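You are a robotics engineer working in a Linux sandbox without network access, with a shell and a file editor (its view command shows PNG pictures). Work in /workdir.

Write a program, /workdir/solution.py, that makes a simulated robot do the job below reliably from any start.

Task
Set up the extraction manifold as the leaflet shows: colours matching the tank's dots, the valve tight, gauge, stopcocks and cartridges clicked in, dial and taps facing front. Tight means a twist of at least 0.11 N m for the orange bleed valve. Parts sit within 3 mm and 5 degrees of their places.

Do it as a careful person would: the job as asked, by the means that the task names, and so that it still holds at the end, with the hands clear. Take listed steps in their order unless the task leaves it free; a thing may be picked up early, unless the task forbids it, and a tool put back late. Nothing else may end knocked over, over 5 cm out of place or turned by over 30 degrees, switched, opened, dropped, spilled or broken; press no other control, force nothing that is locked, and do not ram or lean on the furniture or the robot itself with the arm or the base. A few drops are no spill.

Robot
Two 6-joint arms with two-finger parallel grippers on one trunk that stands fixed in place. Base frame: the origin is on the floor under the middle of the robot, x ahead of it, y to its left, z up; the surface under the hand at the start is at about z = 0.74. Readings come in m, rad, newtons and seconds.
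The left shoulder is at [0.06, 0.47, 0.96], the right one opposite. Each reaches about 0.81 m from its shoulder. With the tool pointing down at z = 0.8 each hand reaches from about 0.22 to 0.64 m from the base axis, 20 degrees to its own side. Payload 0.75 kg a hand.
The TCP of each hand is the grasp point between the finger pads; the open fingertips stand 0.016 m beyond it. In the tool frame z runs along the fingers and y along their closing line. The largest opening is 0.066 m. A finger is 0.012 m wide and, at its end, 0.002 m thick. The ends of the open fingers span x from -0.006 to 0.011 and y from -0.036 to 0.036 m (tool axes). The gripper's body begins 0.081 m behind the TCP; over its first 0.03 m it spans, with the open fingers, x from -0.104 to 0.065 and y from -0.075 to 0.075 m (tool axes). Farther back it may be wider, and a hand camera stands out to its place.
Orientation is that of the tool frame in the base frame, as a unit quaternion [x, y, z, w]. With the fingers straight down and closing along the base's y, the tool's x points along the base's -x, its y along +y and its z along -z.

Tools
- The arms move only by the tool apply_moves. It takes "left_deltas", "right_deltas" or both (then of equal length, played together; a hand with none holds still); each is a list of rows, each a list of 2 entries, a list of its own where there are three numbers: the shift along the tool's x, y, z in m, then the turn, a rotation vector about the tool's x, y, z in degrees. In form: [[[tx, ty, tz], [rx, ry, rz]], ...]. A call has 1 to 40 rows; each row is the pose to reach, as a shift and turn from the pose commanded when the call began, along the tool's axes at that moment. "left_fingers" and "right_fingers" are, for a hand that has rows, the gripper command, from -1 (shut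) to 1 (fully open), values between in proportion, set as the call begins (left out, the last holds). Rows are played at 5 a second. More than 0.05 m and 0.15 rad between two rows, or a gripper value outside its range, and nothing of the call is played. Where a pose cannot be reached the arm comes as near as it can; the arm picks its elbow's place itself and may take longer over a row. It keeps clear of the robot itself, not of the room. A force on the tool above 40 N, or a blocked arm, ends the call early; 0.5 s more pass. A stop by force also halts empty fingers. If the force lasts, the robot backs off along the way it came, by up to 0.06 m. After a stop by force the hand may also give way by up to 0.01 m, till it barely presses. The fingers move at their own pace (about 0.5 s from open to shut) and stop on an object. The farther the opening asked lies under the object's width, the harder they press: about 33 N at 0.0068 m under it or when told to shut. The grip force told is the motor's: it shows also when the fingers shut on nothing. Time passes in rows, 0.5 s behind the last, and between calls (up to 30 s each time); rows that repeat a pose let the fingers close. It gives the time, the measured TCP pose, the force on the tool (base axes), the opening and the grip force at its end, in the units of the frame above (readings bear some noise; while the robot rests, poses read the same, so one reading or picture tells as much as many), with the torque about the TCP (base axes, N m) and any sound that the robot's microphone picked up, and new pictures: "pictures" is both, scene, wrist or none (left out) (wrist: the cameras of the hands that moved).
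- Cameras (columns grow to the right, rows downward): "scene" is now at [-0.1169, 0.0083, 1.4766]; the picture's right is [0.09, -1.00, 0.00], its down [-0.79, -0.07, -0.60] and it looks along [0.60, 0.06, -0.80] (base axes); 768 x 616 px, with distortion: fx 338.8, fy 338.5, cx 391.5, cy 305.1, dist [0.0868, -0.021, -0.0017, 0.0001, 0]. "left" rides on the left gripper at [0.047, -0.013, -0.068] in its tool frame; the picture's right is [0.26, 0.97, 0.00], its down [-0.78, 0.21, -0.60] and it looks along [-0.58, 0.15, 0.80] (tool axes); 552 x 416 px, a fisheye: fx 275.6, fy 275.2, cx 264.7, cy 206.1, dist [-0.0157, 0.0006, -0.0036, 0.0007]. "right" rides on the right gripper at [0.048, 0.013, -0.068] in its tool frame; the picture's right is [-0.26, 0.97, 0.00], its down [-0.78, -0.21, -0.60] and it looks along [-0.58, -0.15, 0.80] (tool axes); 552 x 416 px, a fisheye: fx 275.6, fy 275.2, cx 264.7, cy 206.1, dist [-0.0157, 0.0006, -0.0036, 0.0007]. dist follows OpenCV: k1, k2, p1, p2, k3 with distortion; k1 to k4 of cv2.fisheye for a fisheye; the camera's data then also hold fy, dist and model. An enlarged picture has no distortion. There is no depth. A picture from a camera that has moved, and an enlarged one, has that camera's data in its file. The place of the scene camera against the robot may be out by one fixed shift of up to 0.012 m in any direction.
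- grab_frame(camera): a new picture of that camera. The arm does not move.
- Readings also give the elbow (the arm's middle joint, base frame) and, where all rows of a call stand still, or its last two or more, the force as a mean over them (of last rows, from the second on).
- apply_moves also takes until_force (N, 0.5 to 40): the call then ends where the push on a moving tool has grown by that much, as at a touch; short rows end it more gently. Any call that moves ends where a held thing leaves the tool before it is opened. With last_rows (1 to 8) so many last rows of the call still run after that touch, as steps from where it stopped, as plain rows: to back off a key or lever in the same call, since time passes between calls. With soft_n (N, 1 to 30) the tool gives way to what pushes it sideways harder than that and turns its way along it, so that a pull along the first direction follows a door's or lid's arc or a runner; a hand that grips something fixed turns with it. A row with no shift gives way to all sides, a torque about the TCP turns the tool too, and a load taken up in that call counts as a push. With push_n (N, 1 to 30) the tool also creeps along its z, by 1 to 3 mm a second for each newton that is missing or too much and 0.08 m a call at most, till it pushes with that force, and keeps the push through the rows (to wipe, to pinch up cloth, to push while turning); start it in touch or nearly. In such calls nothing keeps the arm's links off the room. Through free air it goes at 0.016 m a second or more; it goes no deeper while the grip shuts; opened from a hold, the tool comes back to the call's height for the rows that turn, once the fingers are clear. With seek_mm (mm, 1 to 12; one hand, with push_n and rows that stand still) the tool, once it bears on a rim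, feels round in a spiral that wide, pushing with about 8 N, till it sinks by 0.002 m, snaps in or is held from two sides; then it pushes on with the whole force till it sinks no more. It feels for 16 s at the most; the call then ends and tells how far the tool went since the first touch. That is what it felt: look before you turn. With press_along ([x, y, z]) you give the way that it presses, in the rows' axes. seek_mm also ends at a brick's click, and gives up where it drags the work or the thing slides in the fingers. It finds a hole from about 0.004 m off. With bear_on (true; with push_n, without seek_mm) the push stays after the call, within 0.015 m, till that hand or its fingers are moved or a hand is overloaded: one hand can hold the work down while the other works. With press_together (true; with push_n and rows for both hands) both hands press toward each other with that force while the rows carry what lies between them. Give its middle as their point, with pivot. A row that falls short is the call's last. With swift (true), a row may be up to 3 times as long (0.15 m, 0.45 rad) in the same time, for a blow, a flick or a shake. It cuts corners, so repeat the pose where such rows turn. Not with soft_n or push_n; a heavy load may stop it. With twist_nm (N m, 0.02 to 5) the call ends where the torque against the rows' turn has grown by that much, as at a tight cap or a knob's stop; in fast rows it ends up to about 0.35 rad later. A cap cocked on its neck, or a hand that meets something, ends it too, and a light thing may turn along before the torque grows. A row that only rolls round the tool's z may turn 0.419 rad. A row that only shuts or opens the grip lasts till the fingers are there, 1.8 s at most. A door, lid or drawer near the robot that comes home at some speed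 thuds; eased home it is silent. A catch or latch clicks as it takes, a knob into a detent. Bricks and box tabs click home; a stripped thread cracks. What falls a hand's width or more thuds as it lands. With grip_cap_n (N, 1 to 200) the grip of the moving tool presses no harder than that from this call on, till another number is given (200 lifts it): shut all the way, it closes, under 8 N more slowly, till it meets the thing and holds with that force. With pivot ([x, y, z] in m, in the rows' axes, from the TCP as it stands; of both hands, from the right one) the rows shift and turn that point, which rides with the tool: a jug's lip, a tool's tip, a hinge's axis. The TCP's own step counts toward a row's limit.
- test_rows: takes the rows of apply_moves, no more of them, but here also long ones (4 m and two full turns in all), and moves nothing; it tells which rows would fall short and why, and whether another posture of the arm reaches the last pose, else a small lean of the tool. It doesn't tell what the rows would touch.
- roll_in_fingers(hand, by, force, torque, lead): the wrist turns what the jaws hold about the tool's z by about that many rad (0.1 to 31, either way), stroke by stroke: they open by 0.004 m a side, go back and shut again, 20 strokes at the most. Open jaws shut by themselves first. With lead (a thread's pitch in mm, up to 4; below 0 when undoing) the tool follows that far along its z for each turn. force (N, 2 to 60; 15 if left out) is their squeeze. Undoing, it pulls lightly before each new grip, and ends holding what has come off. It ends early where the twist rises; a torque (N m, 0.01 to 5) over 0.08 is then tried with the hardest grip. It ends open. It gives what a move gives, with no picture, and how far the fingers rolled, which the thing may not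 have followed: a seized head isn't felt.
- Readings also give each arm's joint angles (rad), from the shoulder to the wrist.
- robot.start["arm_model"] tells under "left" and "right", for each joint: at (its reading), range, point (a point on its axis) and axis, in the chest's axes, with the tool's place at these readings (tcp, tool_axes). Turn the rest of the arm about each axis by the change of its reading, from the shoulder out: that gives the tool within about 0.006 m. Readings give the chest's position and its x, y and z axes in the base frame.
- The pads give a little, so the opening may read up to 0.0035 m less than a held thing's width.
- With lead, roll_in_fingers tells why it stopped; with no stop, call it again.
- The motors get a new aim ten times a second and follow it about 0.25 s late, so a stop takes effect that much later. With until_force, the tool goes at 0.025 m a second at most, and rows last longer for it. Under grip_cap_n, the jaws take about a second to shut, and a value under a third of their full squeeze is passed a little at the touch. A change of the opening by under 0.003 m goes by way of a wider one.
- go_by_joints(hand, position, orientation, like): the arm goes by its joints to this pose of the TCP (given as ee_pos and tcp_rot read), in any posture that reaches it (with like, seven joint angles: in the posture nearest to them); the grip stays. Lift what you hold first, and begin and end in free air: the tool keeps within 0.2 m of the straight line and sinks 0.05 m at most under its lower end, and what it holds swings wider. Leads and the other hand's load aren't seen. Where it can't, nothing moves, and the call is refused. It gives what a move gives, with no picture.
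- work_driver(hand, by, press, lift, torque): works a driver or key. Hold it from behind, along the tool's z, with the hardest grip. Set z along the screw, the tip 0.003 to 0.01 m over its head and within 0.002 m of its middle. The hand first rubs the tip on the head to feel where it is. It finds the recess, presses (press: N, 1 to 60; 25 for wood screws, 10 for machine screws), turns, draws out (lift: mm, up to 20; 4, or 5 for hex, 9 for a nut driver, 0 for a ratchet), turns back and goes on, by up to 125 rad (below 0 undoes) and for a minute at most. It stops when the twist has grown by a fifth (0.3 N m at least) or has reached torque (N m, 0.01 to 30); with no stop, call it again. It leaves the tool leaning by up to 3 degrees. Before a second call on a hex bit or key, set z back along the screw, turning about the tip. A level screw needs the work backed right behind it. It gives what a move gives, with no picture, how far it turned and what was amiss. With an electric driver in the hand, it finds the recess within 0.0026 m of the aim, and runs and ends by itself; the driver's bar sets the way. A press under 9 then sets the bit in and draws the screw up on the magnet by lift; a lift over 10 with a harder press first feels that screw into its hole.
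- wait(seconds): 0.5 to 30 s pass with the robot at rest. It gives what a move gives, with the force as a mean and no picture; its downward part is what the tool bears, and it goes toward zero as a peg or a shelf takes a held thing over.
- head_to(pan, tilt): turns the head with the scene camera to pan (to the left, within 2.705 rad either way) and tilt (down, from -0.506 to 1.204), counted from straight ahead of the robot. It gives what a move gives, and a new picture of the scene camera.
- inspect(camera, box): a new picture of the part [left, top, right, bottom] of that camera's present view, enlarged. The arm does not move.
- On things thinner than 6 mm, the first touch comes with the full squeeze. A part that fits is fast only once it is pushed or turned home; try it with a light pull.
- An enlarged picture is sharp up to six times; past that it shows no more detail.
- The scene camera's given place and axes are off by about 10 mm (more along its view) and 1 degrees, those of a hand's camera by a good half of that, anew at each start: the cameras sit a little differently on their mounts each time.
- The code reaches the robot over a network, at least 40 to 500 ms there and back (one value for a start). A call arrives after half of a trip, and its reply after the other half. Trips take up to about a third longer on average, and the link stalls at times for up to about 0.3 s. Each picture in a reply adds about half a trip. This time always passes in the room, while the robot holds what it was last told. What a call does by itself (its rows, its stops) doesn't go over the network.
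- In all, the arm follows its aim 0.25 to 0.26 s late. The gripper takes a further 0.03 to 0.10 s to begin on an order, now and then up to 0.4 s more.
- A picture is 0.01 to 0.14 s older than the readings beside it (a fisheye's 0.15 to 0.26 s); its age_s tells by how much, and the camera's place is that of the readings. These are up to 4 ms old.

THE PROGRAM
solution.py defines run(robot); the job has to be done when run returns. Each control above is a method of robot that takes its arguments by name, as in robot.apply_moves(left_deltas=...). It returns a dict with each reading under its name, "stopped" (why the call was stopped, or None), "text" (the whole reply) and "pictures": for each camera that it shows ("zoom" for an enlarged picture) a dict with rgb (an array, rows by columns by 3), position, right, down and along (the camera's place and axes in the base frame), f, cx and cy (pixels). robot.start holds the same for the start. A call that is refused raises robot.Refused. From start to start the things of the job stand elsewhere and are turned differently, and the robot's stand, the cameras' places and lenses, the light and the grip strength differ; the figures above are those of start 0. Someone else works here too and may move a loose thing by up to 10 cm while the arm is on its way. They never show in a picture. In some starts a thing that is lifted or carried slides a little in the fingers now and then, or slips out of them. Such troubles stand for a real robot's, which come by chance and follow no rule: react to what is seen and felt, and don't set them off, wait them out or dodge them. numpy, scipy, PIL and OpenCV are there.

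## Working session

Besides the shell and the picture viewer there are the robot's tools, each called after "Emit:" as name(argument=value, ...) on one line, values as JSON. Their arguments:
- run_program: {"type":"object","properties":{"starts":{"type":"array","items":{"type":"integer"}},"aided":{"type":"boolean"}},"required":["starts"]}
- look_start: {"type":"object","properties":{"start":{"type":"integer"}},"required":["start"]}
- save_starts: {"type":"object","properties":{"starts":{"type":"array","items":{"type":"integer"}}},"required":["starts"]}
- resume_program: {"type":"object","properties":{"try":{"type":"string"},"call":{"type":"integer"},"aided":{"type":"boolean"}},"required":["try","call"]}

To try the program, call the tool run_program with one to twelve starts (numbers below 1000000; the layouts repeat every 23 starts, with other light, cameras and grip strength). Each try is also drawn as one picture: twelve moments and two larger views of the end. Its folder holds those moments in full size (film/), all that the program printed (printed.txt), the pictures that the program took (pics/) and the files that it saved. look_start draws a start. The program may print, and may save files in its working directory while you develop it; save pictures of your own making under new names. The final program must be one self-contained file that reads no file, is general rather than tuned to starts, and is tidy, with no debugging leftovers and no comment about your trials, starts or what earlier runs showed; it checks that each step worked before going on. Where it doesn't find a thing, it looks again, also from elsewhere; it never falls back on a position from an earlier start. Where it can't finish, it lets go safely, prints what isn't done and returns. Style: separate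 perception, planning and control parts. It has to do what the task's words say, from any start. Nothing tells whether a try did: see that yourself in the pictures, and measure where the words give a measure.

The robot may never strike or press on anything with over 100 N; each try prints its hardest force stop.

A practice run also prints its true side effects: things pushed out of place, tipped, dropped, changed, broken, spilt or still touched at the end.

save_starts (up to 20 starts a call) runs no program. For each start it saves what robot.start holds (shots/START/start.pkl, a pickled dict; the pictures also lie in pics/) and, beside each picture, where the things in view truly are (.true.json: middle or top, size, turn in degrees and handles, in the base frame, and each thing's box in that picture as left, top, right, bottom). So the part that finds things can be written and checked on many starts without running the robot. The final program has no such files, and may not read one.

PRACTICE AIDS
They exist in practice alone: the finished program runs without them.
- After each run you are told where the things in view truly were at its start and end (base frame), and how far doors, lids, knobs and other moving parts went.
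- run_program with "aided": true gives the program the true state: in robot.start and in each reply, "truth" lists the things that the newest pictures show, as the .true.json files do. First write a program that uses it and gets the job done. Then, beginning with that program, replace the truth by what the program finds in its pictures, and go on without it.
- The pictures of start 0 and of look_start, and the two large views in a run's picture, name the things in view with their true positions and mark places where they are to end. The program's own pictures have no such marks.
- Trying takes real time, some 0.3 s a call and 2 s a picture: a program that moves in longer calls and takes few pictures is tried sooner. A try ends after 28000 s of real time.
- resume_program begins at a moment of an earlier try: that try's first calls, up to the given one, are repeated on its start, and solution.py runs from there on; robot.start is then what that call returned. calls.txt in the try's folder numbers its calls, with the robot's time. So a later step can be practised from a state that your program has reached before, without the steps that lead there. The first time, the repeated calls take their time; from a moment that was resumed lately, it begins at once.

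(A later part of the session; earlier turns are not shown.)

View /tmp/m.png

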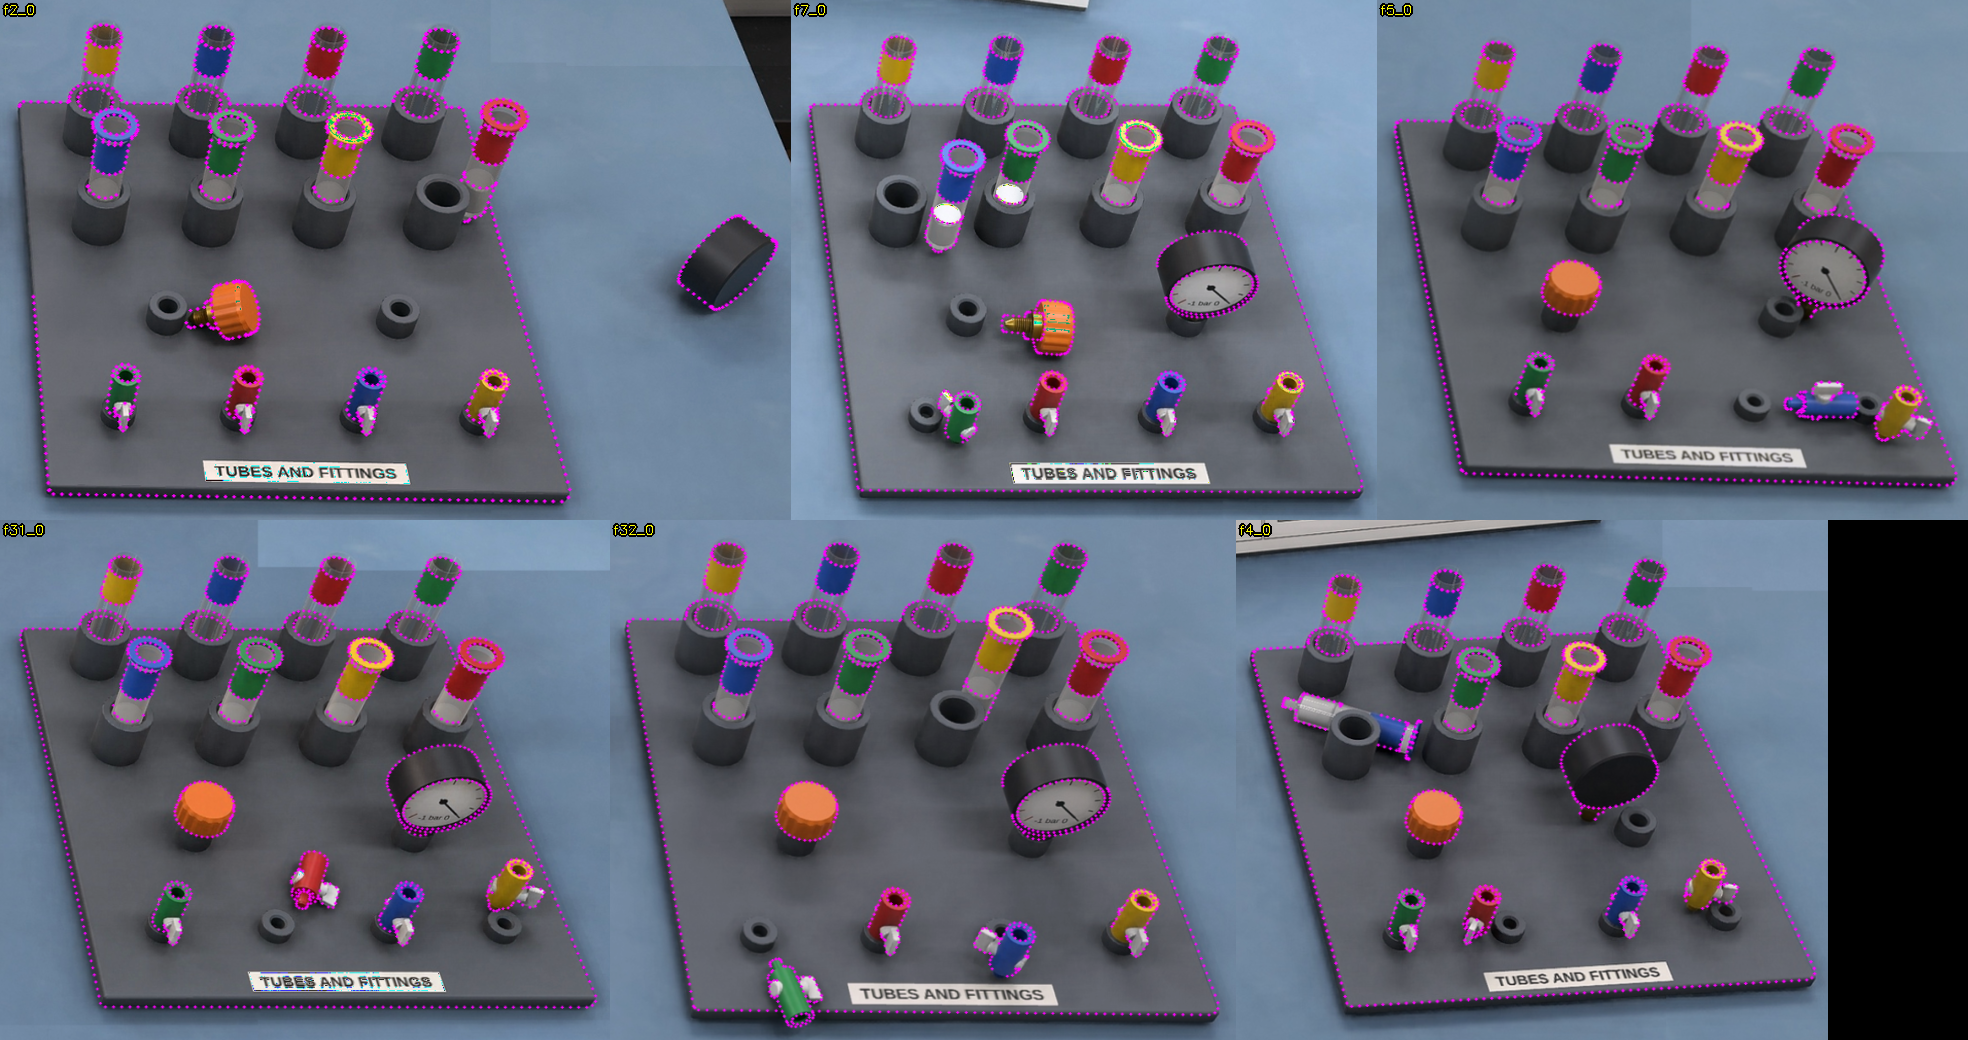

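```bash
cd /workdir; ls; ls dev dev/src; wc -l dev/src/*.py
```

```text
dev
mosaics
pics
runs
shots
solution.py
start0
dev:
__pycache__
fake.py
lg
lib.py
mont.py
old
ortho.py
shapecal.py
showlog.py
src
t_find.py
truth.py
x3.py

dev/src:
__pycache__
a_geom.py
b_solid.py
c_things.py
d_fit.py
d_search.py
e1_arm.py
e2_eyes.py
f_world.py
f_zfind.py
g_plan.py
h_hand.py
i_job.py
  174 dev/src/a_geom.py
  148 dev/src/b_solid.py
  209 dev/src/c_things.py
  417 dev/src/d_fit.py
   98 dev/src/d_search.py
   72 dev/src/e1_arm.py
   36 dev/src/e2_eyes.py
  100 dev/src/f_world.py
  139 dev/src/f_zfind.py
  250 dev/src/g_plan.py
  161 dev/src/h_hand.py
  188 dev/src/i_job.py
 1992 total
```

```bash
cd /workdir; cat dev/src/a_geom.py dev/src/b_solid.py
```

```text
"""Sets up the extraction manifold as its leaflet shows.

The parts of this file: geometry, shapes, perception, planning, control, and the job itself.
Lengths are in metres and angles in radians; a pose is a 4 x 4 matrix.
"""
import dataclasses
import itertools
import math

import cv2
import numpy as np
from scipy.spatial.transform import Rotation

cv2.setNumThreads(1)

# ======================================================================================
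# Geometry
# ======================================================================================

MM = 1e-3
DEG = math.pi / 180
EX, EY, EZ = np.eye(3)


def unit(v):
    v = np.asarray(v, float)
    return v / np.maximum(np.linalg.norm(v, axis=-1, keepdims=True), 1e-12)


def norm(v):
    return float(np.linalg.norm(v))


def wrap(angle):
    return (angle + math.pi) % (2 * math.pi) - math.pi


def angle_between(a, b):
    return math.acos(min(1.0, max(-1.0, float(unit(a) @ unit(b)))))


def skew(v):
    return np.array([[0, -v[2], v[1]], [v[2], 0, -v[0]], [-v[1], v[0], 0]], float)


def rot(vector):
    """Rotation matrix of a rotation vector."""
    return cv2.Rodrigues(np.asarray(vector, float))[0]


def rotvec(matrix):
    return Rotation.from_matrix(matrix).as_rotvec()


def rot_x(a):
    c, s = math.cos(a), math.sin(a)
    return np.array([[1, 0, 0], [0, c, -s], [0, s, c]])


def rot_y(a):
    c, s = math.cos(a), math.sin(a)
    return np.array([[c, 0, s], [0, 1, 0], [-s, 0, c]])


def rot_z(a):
    c, s = math.cos(a), math.sin(a)
    return np.array([[c, -s, 0], [s, c, 0], [0, 0, 1]])


def pose(position=(0, 0, 0), rotation=None):
    out = np.eye(4)
    out[:3, 3] = position
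    if rotation is not None:
        out[:3, :3] = rotation
    return out


def inv(T):
    return pose(-T[:3, :3].T @ T[:3, 3], T[:3, :3].T)


def apply(T, points):
    return np.asarray(points, float) @ T[:3, :3].T + T[:3, 3]


def shifted(T, shift):
    return pose(T[:3, 3] + shift, T[:3, :3])


def nudged(T, step):
    """T after a shift and a turn (six numbers) in its own axes."""
    return T @ pose(step[:3], rot(step[3:]))


def step_between(A, B):
    """The six numbers with which nudged takes A to B."""
    D = inv(A) @ B
    return np.r_[D[:3, 3], rotvec(D[:3, :3])]


def frame_along(z, x_hint=EX):
    """A rotation with the given z axis and its x axis as near to the hint as can be."""
    z = unit(z)
    x = x_hint - (x_hint @ z) * z
    if norm(x) < 1e-6:
        x = np.cross(z, EY if abs(z[1]) < 0.9 else EZ)
    x = unit(x)
    return np.column_stack([x, np.cross(z, x), z])


def leaning(heading, lean):
    """The tool's axes when it points down but leans so that its fingers go toward the heading."""
    return rot_z(heading) @ rot_y(-lean) @ np.diag([-1.0, 1, -1])


class Chain:
    """Kinematics of one arm. Joints: waist, shoulder, elbow, forearm roll, wrist pitch, wrist roll."""

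    UPPER = np.array([0.06, 0.0, 0.3])
    FORE = 0.3
    HAND = 0.2
    TOOL_AXES = np.array([[0.0, 0, 1], [0, 1, 0], [-1, 0, 0]])
    USED = [0, 1, 3, 4, 5, 6]

    def __init__(self, model, chest):
        self.shoulder = np.array(model['point'][1]) + chest
        self.sign = 1.0 if model['axis'][0][2] > 0 else -1.0
        self.limits = np.array(model['range'])[self.USED]
        self.limits[2, 0] = max(self.limits[2, 0], 0.36)
        self.limits[4, 0] = max(self.limits[4, 0], 0.15)

    def links(self, q):
        """The joints' places and axes, and the tool's pose."""
        s = self.sign
        R1 = rot_z(s * q[0])
        R2 = R1 @ rot_y(q[1])
        R3 = R2 @ rot_y(q[2] - math.pi / 2)
        R4 = R3 @ rot_x(s * q[3])
        R5 = R4 @ rot_y(q[4])
        R6 = R5 @ rot_x(s * q[5])
        elbow = self.shoulder + R2 @ self.UPPER
        wrist = elbow + R3[:, 0] * self.FORE
        points = np.array([self.shoulder, self.shoulder, elbow, wrist, wrist, wrist])
        axes = np.array([s * EZ, R1[:, 1], R1[:, 1], s * R3[:, 0], R4[:, 1], s * R5[:, 0]])
        return points, axes, pose(wrist + R6[:, 0] * self.HAND, R6 @ self.TOOL_AXES)

    def forward(self, q):
        return self.links(q)[2]

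    def jacobian(self, q):
        """Shift and turn of the tool, in base axes, for each joint's turn."""
        points, axes, tool = self.links(q)
        return np.vstack([np.cross(axes, tool[:3, 3] - points).T, axes.T])

    def inverse(self, T):
        """Joint angles for a tool pose, or for a stack of them, with the elbow up; NaN where it is out of reach."""
        w = T[..., :3, 3] - self.HAND * T[..., :3, 2] - self.shoulder
        upper, lean = math.hypot(self.UPPER[0], self.UPPER[2]), math.atan2(self.UPPER[0], self.UPPER[2])
        c = ((w * w).sum(-1) - upper ** 2 - self.FORE ** 2) / (2 * upper * self.FORE)
        bend = np.arccos(np.where(np.abs(c) < 1, c, np.nan))
        heading = np.arctan2(w[..., 1], w[..., 0])
        rise = (np.arctan2(w[..., 2], np.hypot(w[..., 0], w[..., 1]))
                + np.arctan2(self.FORE * np.sin(bend), upper + self.FORE * c))
        dip = bend - rise
        ch, sh, cd, sd = np.cos(heading), np.sin(heading), np.cos(dip), np.sin(dip)
        fore = np.stack([np.stack(axis, -1) for axis in ((ch * cd, sh * cd, -sd), (-sh, ch, 0 * ch), (ch * sd, sh * sd, cd))], -2)
        M = fore @ T[..., :3, :3] @ self.TOOL_AXES.T
        s = self.sign
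        return np.stack([s * heading, math.pi / 2 - lean - rise, bend + lean, s * np.arctan2(M[..., 1, 0], -M[..., 2, 0]),
                         np.arccos(np.clip(M[..., 0, 0], -1, 1)), s * np.arctan2(M[..., 0, 1], M[..., 0, 2])], -1)

    def room(self, q):
        """How far joint angles are from the nearest limit, the stretched elbow and the straight wrist; below 0 beyond."""
        return np.nan_to_num(np.minimum(q - self.limits[:, 0], self.limits[:, 1] - q).min(-1), nan=-1.0)

# ======================================================================================
# Shapes
# ======================================================================================

(UNKNOWN, RED, YELLOW, GREEN, BLUE, ORANGE, BRASS, WHITE, BLACK, GREY, MINT, TABLE, HOLE, GLASS,
 ROBOT) = range(15)
COLOURS = {RED: 'red', YELLOW: 'yellow', GREEN: 'green', BLUE: 'blue'}
VAGUE = (UNKNOWN, HOLE)
NO_EDGES, TOP_EDGES, ALL_EDGES = range(3)


class Shape:
    """Six-sided blocks and round rods in a thing's own frame. They are entered in mm; glass is solid but unseen."""

    FACES = [(0, 1, 3, 2), (4, 6, 7, 5), (0, 4, 5, 1), (2, 3, 7, 6), (0, 2, 6, 4), (1, 5, 7, 3)]
    EDGES = [(i, i | b) for i in range(8) for b in (1, 2, 4) if not i & b]

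    def __init__(self):
        self.blocks, self.rods = [], []

    def block(self, corners, paint, traced=ALL_EDGES):
        """Corners in the order of a box's: z changes fastest, then y, then x."""
        self.blocks.append((np.array(corners, float) * MM, paint, NO_EDGES if paint == GLASS else traced))

    def box(self, x, y, z, paint, traced=ALL_EDGES):
        self.block(list(itertools.product(sorted(x), sorted(y), sorted(z))), paint, traced)

    def rod(self, a, b, radius, paint, bore=0.0, traced=ALL_EDGES):
        self.rods.append((np.array(a, float) * MM, np.array(b, float) * MM, radius * MM, bore * MM, paint,
                          NO_EDGES if paint == GLASS else traced))

    def post(self, x, y, z, radius, paint, bore=0.0, traced=ALL_EDGES):
        self.rod((x, y, z[0]), (x, y, z[1]), radius, paint, bore, traced)

    def done(self):
        self.corners = corners = np.array([b[0] for b in self.blocks]).reshape(-1, 8, 3)
        quads = corners[:, self.FACES]
        normals = unit(np.cross(quads[:, :, 2] - quads[:, :, 0], quads[:, :, 3] - quads[:, :, 1]))
        outward = np.sign(np.einsum('kfi,kfi->kf', normals, quads.mean(2) - corners.mean(1)[:, None]))
        self.normals = normals * outward[..., None]
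        self.offsets = np.einsum('kfi,kfi->kf', self.normals, quads.mean(2))
        self.lines = np.array([c[list(edge)] for c, _, traced in self.blocks for edge in self.EDGES
                               if traced == ALL_EDGES or (traced == TOP_EDGES and edge[0] & 1)]).reshape(-1, 2, 3)
        self.base, self.top = (np.array([r[i] for r in self.rods]).reshape(-1, 3) for i in (0, 1))
        self.radius, self.bore, self.traced = (np.array([r[i] for r in self.rods], float) for i in (2, 3, 5))
        self.length = np.linalg.norm(self.top - self.base, axis=1)
        self.axis = unit(self.top - self.base)
        self.paints = np.array([b[1] for b in self.blocks] + [r[4] for r in self.rods])
        self.traceable = len(self.lines) > 0 or (self.traced > NO_EDGES).any()
        self.hull = self.skin(1.0)
        self.low, self.high = self.hull.min(0), self.hull.max(0)
        self.middle = (self.low + self.high) / 2
        self.reach = np.linalg.norm(self.hull - self.middle, axis=1).max()
        return self

    def skin(self, spacing):
        """Points all over the solids' faces, at most the spacing apart."""
        def shares(length):
            return np.linspace(0, 1, math.ceil(length / spacing) + 1)

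        points = []
        for corners in self.corners:
            steps = [shares(max(norm(corners[i | b] - corners[i]) for i in range(8) if not i & b)) for b in (4, 2, 1)]
            grid = np.stack(np.meshgrid(*steps, indexing='ij'), -1).reshape(-1, 3)
            grid = grid[((grid == 0) | (grid == 1)).any(1)]
            points.append(np.einsum('na,nb,nc,abci->ni', *np.stack([1 - grid.T, grid.T], -1), corners.reshape(2, 2, 2, 3)))
        for base, top, radius in zip(self.base, self.top, self.radius):
            turns = np.linspace(0, 2 * math.pi, max(12, math.ceil(2 * math.pi * radius / spacing)), endpoint=False)
            ring = radius * np.column_stack([np.cos(turns), np.sin(turns)]) @ frame_along(top - base)[:, :2].T
            points += [base + (top - base) * s + ring for s in shares(norm(top - base))] + [[base, top]]
        return np.vstack(points)

    def heart(self, paint):
        """The middle of the solids that have this paint."""
        middles = np.vstack([self.corners.mean(1), (self.base + self.top) / 2])
        return middles[self.paints == paint].mean(0)

    def deck(self, points):
        """The height of the topmost flat face over or under each point that something could lie on."""
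        corners = self.corners[~np.isin(self.paints[:len(self.corners)], (GLASS, MINT))]
        low, high = corners.min(1), corners.max(1)
        over = ((points[:, None, :2] > low[:, :2]) & (points[:, None, :2] < high[:, :2])).all(2)
        return np.where(over, high[:, 2], -np.inf).max(1)

    def distance(self, points):
        """How far each point lies from the nearest solid; below zero inside."""
        flat = (points @ self.normals.reshape(-1, 3).T - self.offsets.ravel()).reshape(len(points), -1, 6)
        flat = np.sqrt((np.maximum(flat, 0) ** 2).sum(2)) + np.minimum(flat.max(2), 0)
        o = points[:, None] - self.base
        height = (o * self.axis).sum(2)
        side = np.sqrt(np.maximum((o * o).sum(2) - height ** 2, 0)) - self.radius
        end = np.abs(height - self.length / 2) - self.length / 2
        round_ = np.hypot(np.maximum(side, 0), np.maximum(end, 0)) + np.minimum(np.maximum(side, end), 0)
        return np.hstack([flat, round_]).min(1)

    def cast(self, eye, rays):
        """Distance to the first seen solid along each unit ray, and its paint."""
        with np.errstate(divide='ignore', invalid='ignore'):
            slope = (rays @ self.normals.reshape(-1, 3).T).reshape(len(rays), -1, 6)
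            t = (self.offsets - self.normals @ eye) / slope
            enter = np.where(slope < 0, t, -np.inf).max(2)
            flat = np.where((enter < np.where(slope > 0, t, np.inf).min(2)) & (enter > 0), enter, np.inf)
            o = eye - self.base
            height, climb = (o * self.axis).sum(1), rays @ self.axis.T
            a, b = 1 - climb ** 2, rays @ o.T - climb * height
            c = (o * o).sum(1) - height ** 2
            root = np.sqrt(b * b - a * (c - self.radius ** 2))
            ends = -height / climb, (self.length - height) / climb
            enter = np.maximum((-b - root) / a, np.minimum(*ends))
            round_ = np.where((enter < np.minimum((root - b) / a, np.maximum(*ends))) & (enter > 0), enter, np.inf)
            bored = a * enter ** 2 + 2 * b * enter + c < self.bore ** 2
        both = np.hstack([flat, round_])
        both[:, self.paints == GLASS] = np.inf
        first, rows = both.argmin(1), np.arange(len(rays))
        hole = np.hstack([np.zeros(flat.shape, bool), bored])[rows, first]
        return both[rows, first], np.where(hole, HOLE, self.paints[first])

    def outline(self, eye, spacing):
        """Points on the traced edges as seen from the eye, about an angle of spacing apart, and the edges' directions."""
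        base, top, axis, radius, bore, traced = (v[self.traced > NO_EDGES] for v in (
            self.base, self.top, self.axis, self.radius, self.bore, self.traced))
        to_eye = eye - base
        to_eye -= axis * (to_eye * axis).sum(1, keepdims=True)
        u = unit(to_eye + 1e-9)
        v = np.cross(axis, u)
        k = np.minimum(radius / np.maximum(np.linalg.norm(to_eye, axis=1), 1e-9), 1)[:, None]
        sides = [radius[:, None] * (k * u + s * np.sqrt(1 - k * k) * v) for s in (-1, 1)]
        lines = np.vstack([self.lines] + [np.stack([base + s, top + s], 1) for s in sides])
        span = np.linalg.norm(unit(lines[:, 0] - eye) - unit(lines[:, 1] - eye), axis=1)
        which, share = self._spread(np.minimum(np.round(span / spacing), 60))
        run = lines[which, 1] - lines[which, 0]
        points, tangents = lines[which, 0] + run * share, unit(run)
        whole = traced == ALL_EDGES
        centres, radii = np.vstack([base, top, base, top]), np.r_[radius * whole, radius, bore * whole, bore]
        count = np.clip(np.round(2 * math.pi * radii / np.linalg.norm(centres - eye, axis=1) / spacing), 10, 60)
        which, share = self._spread(count * (radii > 0))
        u, v = np.tile(u, (4, 1))[which], np.tile(v, (4, 1))[which]
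        c, s = np.cos(2 * math.pi * share), np.sin(2 * math.pi * share)
        return (np.vstack([points, centres[which] + radii[which, None] * (c * u + s * v)]),
                np.vstack([tangents, c * v - s * u]))

    @staticmethod
    def _spread(counts):
        counts = counts.astype(int)
        which = np.repeat(np.arange(len(counts)), counts)
        index = np.arange(len(which)) - np.repeat(np.cumsum(counts) - counts, counts)
        return which, ((index + 0.5) / counts[which])[:, None]
```

```bash
cd /workdir; cat dev/src/c_things.py
```

```text
# The things of the job. Each stands on the origin of its frame, with its front toward -x.

TABLE_TOP = 0.74
BOARD = 10 * MM
SEATS = {RED: 82, YELLOW: 41, GREEN: -41, BLUE: -82}
PORT_Y, PORT_TOP = 158, 52.2
TANK_FLOOR, RIM = 14, 112
RACK_FLOOR, RACK_TOP = 3, 40
LID_SKIRT, LID_PLATE, LID_PORT = 6.5, 16.5, 23.7
STOPCOCK_TOP = 30.8
TUBE_ROW, CARTRIDGE_ROW, FITTING_ROW, STOPCOCK_ROW = 89.5, 29.8, -29.8, -89.5
COLUMNS = (81, 27, -27, -81)


def tank_shape():
    s = Shape()
    s.box((-55.6, 55.6), (-181.7, 181.7), (0, 7.1), WHITE, TOP_EDGES)
    s.box((-44, 44), (-109, 109), (7, TANK_FLOOR), UNKNOWN, NO_EDGES)
    for k in (-1, 1):
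        s.box((-18.7, 18.7), (k * 115, k * 178.6), (7, 39.6), WHITE, TOP_EDGES)
        s.post(0, k * PORT_Y, (39.6, PORT_TOP), 8.3, BRASS, 4.6)
        s.box((k * 44.1, k * 49.8), (-114.8, 114.8), (RIM - 0.1, RIM), MINT, TOP_EDGES)
        s.box((-49.8, 49.8), (k * 109.2, k * 114.8), (RIM - 0.1, RIM), MINT, TOP_EDGES)
        s.box((k * 44, k * 50), (-115, 115), (7, RIM), GLASS)
        s.box((-50, 50), (k * 109, k * 115), (7, RIM), GLASS)
    s.rod((18, -PORT_Y, 22), (42, -PORT_Y, 22), 4, BRASS, traced=NO_EDGES)
    for colour, y in SEATS.items():
        s.rod((-50.3, y, 96), (-50.5, y, 96), 8.99, colour, traced=TOP_EDGES)
    return s.done()


def tray_shape():
    s = Shape()
    s.box((-122.9, 115.8), (-114.7, 114.7), (-6.7, 0), GREY)
    for y in COLUMNS:
        s.post(TUBE_ROW, y, (0, 27.6), 13, GREY, 8.7, TOP_EDGES)
        s.post(CARTRIDGE_ROW, y, (0, 27.5), 13, GREY, 8.6, NO_EDGES)
        s.post(STOPCOCK_ROW, y, (0, 7), 7, GREY, 3.4, NO_EDGES)
    for y in (-54, 54):
        s.post(FITTING_ROW, y, (0, 11), 8.5, GREY, 4.6, NO_EDGES)
    return s.done()


def mat_shape():
    s = Shape()
    s.box((-120, 120), (-125, 125), (-6.7, 0), GREY)
    return s.done()


def slab_shape(x, y, z, paint):
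    s = Shape()
    s.box(x, y, z, paint, NO_EDGES)
    return s.done()


def rack_shape(_):
    s = Shape()
    s.box((-41, 41), (-105.9, 105.9), (0, RACK_FLOOR), WHITE, TOP_EDGES)
    s.box((-22, 22), (-106, 106), (RACK_TOP - 3, RACK_TOP), WHITE, TOP_EDGES)
    for k in (-1, 1):
        s.box((-20, 20), (k * 100, k * 103), (RACK_FLOOR, RACK_TOP - 3), UNKNOWN, NO_EDGES)
    for y in SEATS.values():
        s.post(0, y, (RACK_TOP, RACK_TOP + 0.05), 8.8, HOLE, traced=TOP_EDGES)
        s.post(0, y, (RACK_FLOOR, 11), 11.5, UNKNOWN, traced=NO_EDGES)
    s.post(0, 0, (RACK_FLOOR, RACK_TOP - 3), 4, UNKNOWN, traced=NO_EDGES)
    s.post(0, 0, (RACK_TOP, 87.5), 7.8, BLACK)
    return s.done()


def lid_shape(_):
    s = Shape()
    s.box((-43, 43), (-108, 108), (0, LID_SKIRT), UNKNOWN, NO_EDGES)
    s.box((-52, 52), (-117.5, 117.5), (LID_SKIRT, LID_PLATE), WHITE, TOP_EDGES)
    for colour, y in SEATS.items():
        s.post(0, y, (LID_PLATE, LID_PLATE + 0.2), 13.45, colour, traced=TOP_EDGES)
        s.post(0, y, (LID_PLATE, LID_PORT), 6.1, WHITE, 3.1)
    s.post(0, 0, (LID_PLATE, 25.8), 7.8, BLACK)
    s.post(0, 0, (25.8, 43.9), 10.8, BLACK)
    return s.done()


def tube_shape(colour):
    s = Shape()
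    s.post(0, 0, (0, 75), 7.95, GLASS)
    s.post(0, 0, (52.5, 71.3), 8.02, colour, 8)
    return s.done()


def stopcock_shape(colour):
    s = Shape()
    s.post(0, 0, (0, 6.8), 2.5, colour)
    s.post(0, 0, (6.8, STOPCOCK_TOP), 5.9, colour, 4.0)
    s.rod((-8.2, 0, 14.8), (6.7, 0, 14.8), 3.8, WHITE)
    s.box((-14.9, -8.2), (-1.3, 1.3), (9.0, 20.6), WHITE)
    return s.done()


def cartridge_shape(colour):
    s = Shape()
    s.post(0, 0, (0, 9), 2.5, WHITE)
    s.post(0, 0, (9, 30), 7.7, WHITE)
    s.post(0, 0, (30, 70.8), 7.7, UNKNOWN, traced=NO_EDGES)
    s.post(0, 0, (46.5, 66.2), 7.8, colour)
    s.post(0, 0, (70.8, 72), 10.45, colour, 6.5)
    return s.done()


def gauge_shape(_):
    s = Shape()
    s.post(0, 0, (0, 11), 4, BRASS)
    s.post(0, 0, (11, 19), 6.5, BRASS)
    s.rod((9, 0, 39.5), (-10.5, 0, 39.5), 20.75, BLACK)
    s.rod((-10.5, 0, 39.5), (-10.55, 0, 39.5), 18.5, WHITE, traced=TOP_EDGES)
    return s.done()


def valve_shape(_):
    s = Shape()
    s.post(0, 0, (0, 11), 4, BRASS)
    s.post(0, 0, (11, 17.7), 6.5, BRASS)
    s.post(0, 0, (17.7, 27.5), 12.8, ORANGE)
    s.post(0, 0, (27.5, 30), 12, ORANGE)
    return s.done()


# The hand, in the tool's frame. A finger's frame lies at its side of the opening.

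FINGERTIP = np.array([3.5, 0, 16]) * MM
WIDEST = 66 * MM


def finger_shape(side):
    sections = [(16, (-1.5, 8.5), (-0.1, 1.4)), (-25, (-17, 16.4), (4.2, 19.8)), (-40, (-23.5, 21), (5.7, 25.5)),
                (-48, (-28, 30), (6.5, 28)), (-72, (-28, 30), (7, 28))]
    s = Shape()
    for k, (front, back) in enumerate(zip(sections, sections[1:])):
        s.block([(xs[i], side * ys[j], z) for i in (0, 1) for j in (0, 1) for z, xs, ys in (back, front)],
                ROBOT, NO_EDGES if k else ALL_EDGES)
    return s.done()


def palm_shape(side):
    s = Shape()
    s.box((-24, 26), (-77, 77), (-99, -72), ROBOT, NO_EDGES)
    s.box((-40, 18), (-45, 45), (-135, -85), ROBOT, NO_EDGES)
    s.box((-114, -40), (-23, 23), (-136, -95), ROBOT, NO_EDGES)
    s.box((26, 66), (side * 1, -side * 27), (-92, -68), GLASS)
    s.rod((0, 0, -135), (0, 0, -225), 40, ROBOT, traced=NO_EDGES)
    return s.done()


def limb_shape(length):
    s = Shape()
    s.post(0, 0, (-30, length), 45, ROBOT, traced=NO_EDGES)
    return s.done()


class Kind:
    """A kind of loose part: how it can be held, how it can lie, and how it goes to its seat.

    A hold is a height, the width there, the headings that it allows (None: any) and a cost. A rest is a tilt and a
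    spin, in degrees. The part enters its seat by its depth, and is clear of all around the seat at its rise.
    """

    HEADINGS = np.arange(0, 360, 15)
    DEPTH = 5 * MM

    def __init__(self, name, shape, paint, holds, rests, yaws, depth, rise):
        self.name, self.shape, self.paint, self.yaws = name, shape, paint, np.array(yaws) * DEG
        self.round = len(yaws) == len(self.HEADINGS)
        self.rests = [rot_y(tilt * DEG) @ rot_z(spin * DEG) for tilt, spin in rests]
        self.depth, self.rise = depth * MM, rise * MM
        self.bulky = len(rests) == 1
        leans = np.r_[-20:51:10] if self.bulky else np.r_[-130:-59:15, -50:51:10, 60:136:15]
        skin, finger = shape(RED).skin(1.5 * MM if not self.bulky else 6 * MM), finger_shape(1)
        found = []
        for height, width, headings, cost in holds:
            for lean in leans * DEG:
                fits = None
                for heading in np.array(self.HEADINGS if headings is None else headings) * DEG:
                    R = leaning(heading, lean)
                    grasp = pose(EZ * height * MM - R @ (FINGERTIP - EZ * self.DEPTH), R)
                    if fits is None or not self.round:
                        points = apply(inv(grasp), skin)
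                        points[:, 1] = np.abs(points[:, 1]) - width * MM / 2
                        points = points[points[:, 1] > 0]
                        fits = not len(points) or finger.distance(points).min() > -0.3 * MM
                    if fits:
                        found.append((grasp, width * MM, cost, lean))
        self.grasps, self.widths, self.costs, self.leans = (np.array(column) for column in zip(*found))


def make_kinds():
    any_yaw, upright = Kind.HEADINGS, (0, 0)
    kinds = [
        Kind('valve', valve_shape, ORANGE, [(24, 25.6, None, 0)], [upright, (63, 0), (90, 0), (180, 0)], any_yaw, 11, 25),
        Kind('gauge', gauge_shape, BLACK, [(39, 42, (0, 180), 0), (44, 20, (90, 270), 0.3)],
             [upright, (90, 0), (90, 180), (63, 90), (63, 270)], [0], 11, 25),
        Kind('rack', rack_shape, WHITE, [(76, 15.4, None, 0)], [upright], [0, 180], RIM - TANK_FLOOR, 112),
        Kind('tube', tube_shape, None, [(68, 16, None, 0), (55, 16, None, 0.3), (38, 16, None, 0.6)],
             [upright, (90, 0)], any_yaw, RACK_TOP - RACK_FLOOR, 106),
        Kind('lid', lid_shape, WHITE, [(36, 21.6, None, 0)], [upright], [0], LID_SKIRT, 25),
        Kind('stopcock', stopcock_shape, None, [(25, 12, None, 0), (16, 12, (0, 180), 0.3)],
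             [upright, (90, 108), (90, 252), (90, 54), (90, 306), (90, 0)], [0], 6.4, 22),
        Kind('cartridge', cartridge_shape, None, [(42, 15.4, None, 0), (58, 15.7, None, 0.2), (26, 15.4, None, 0.1)],
             [upright, (88, 0), (180, 0)], any_yaw, 9, 22)]
    return {kind.name: kind for kind in kinds}
```

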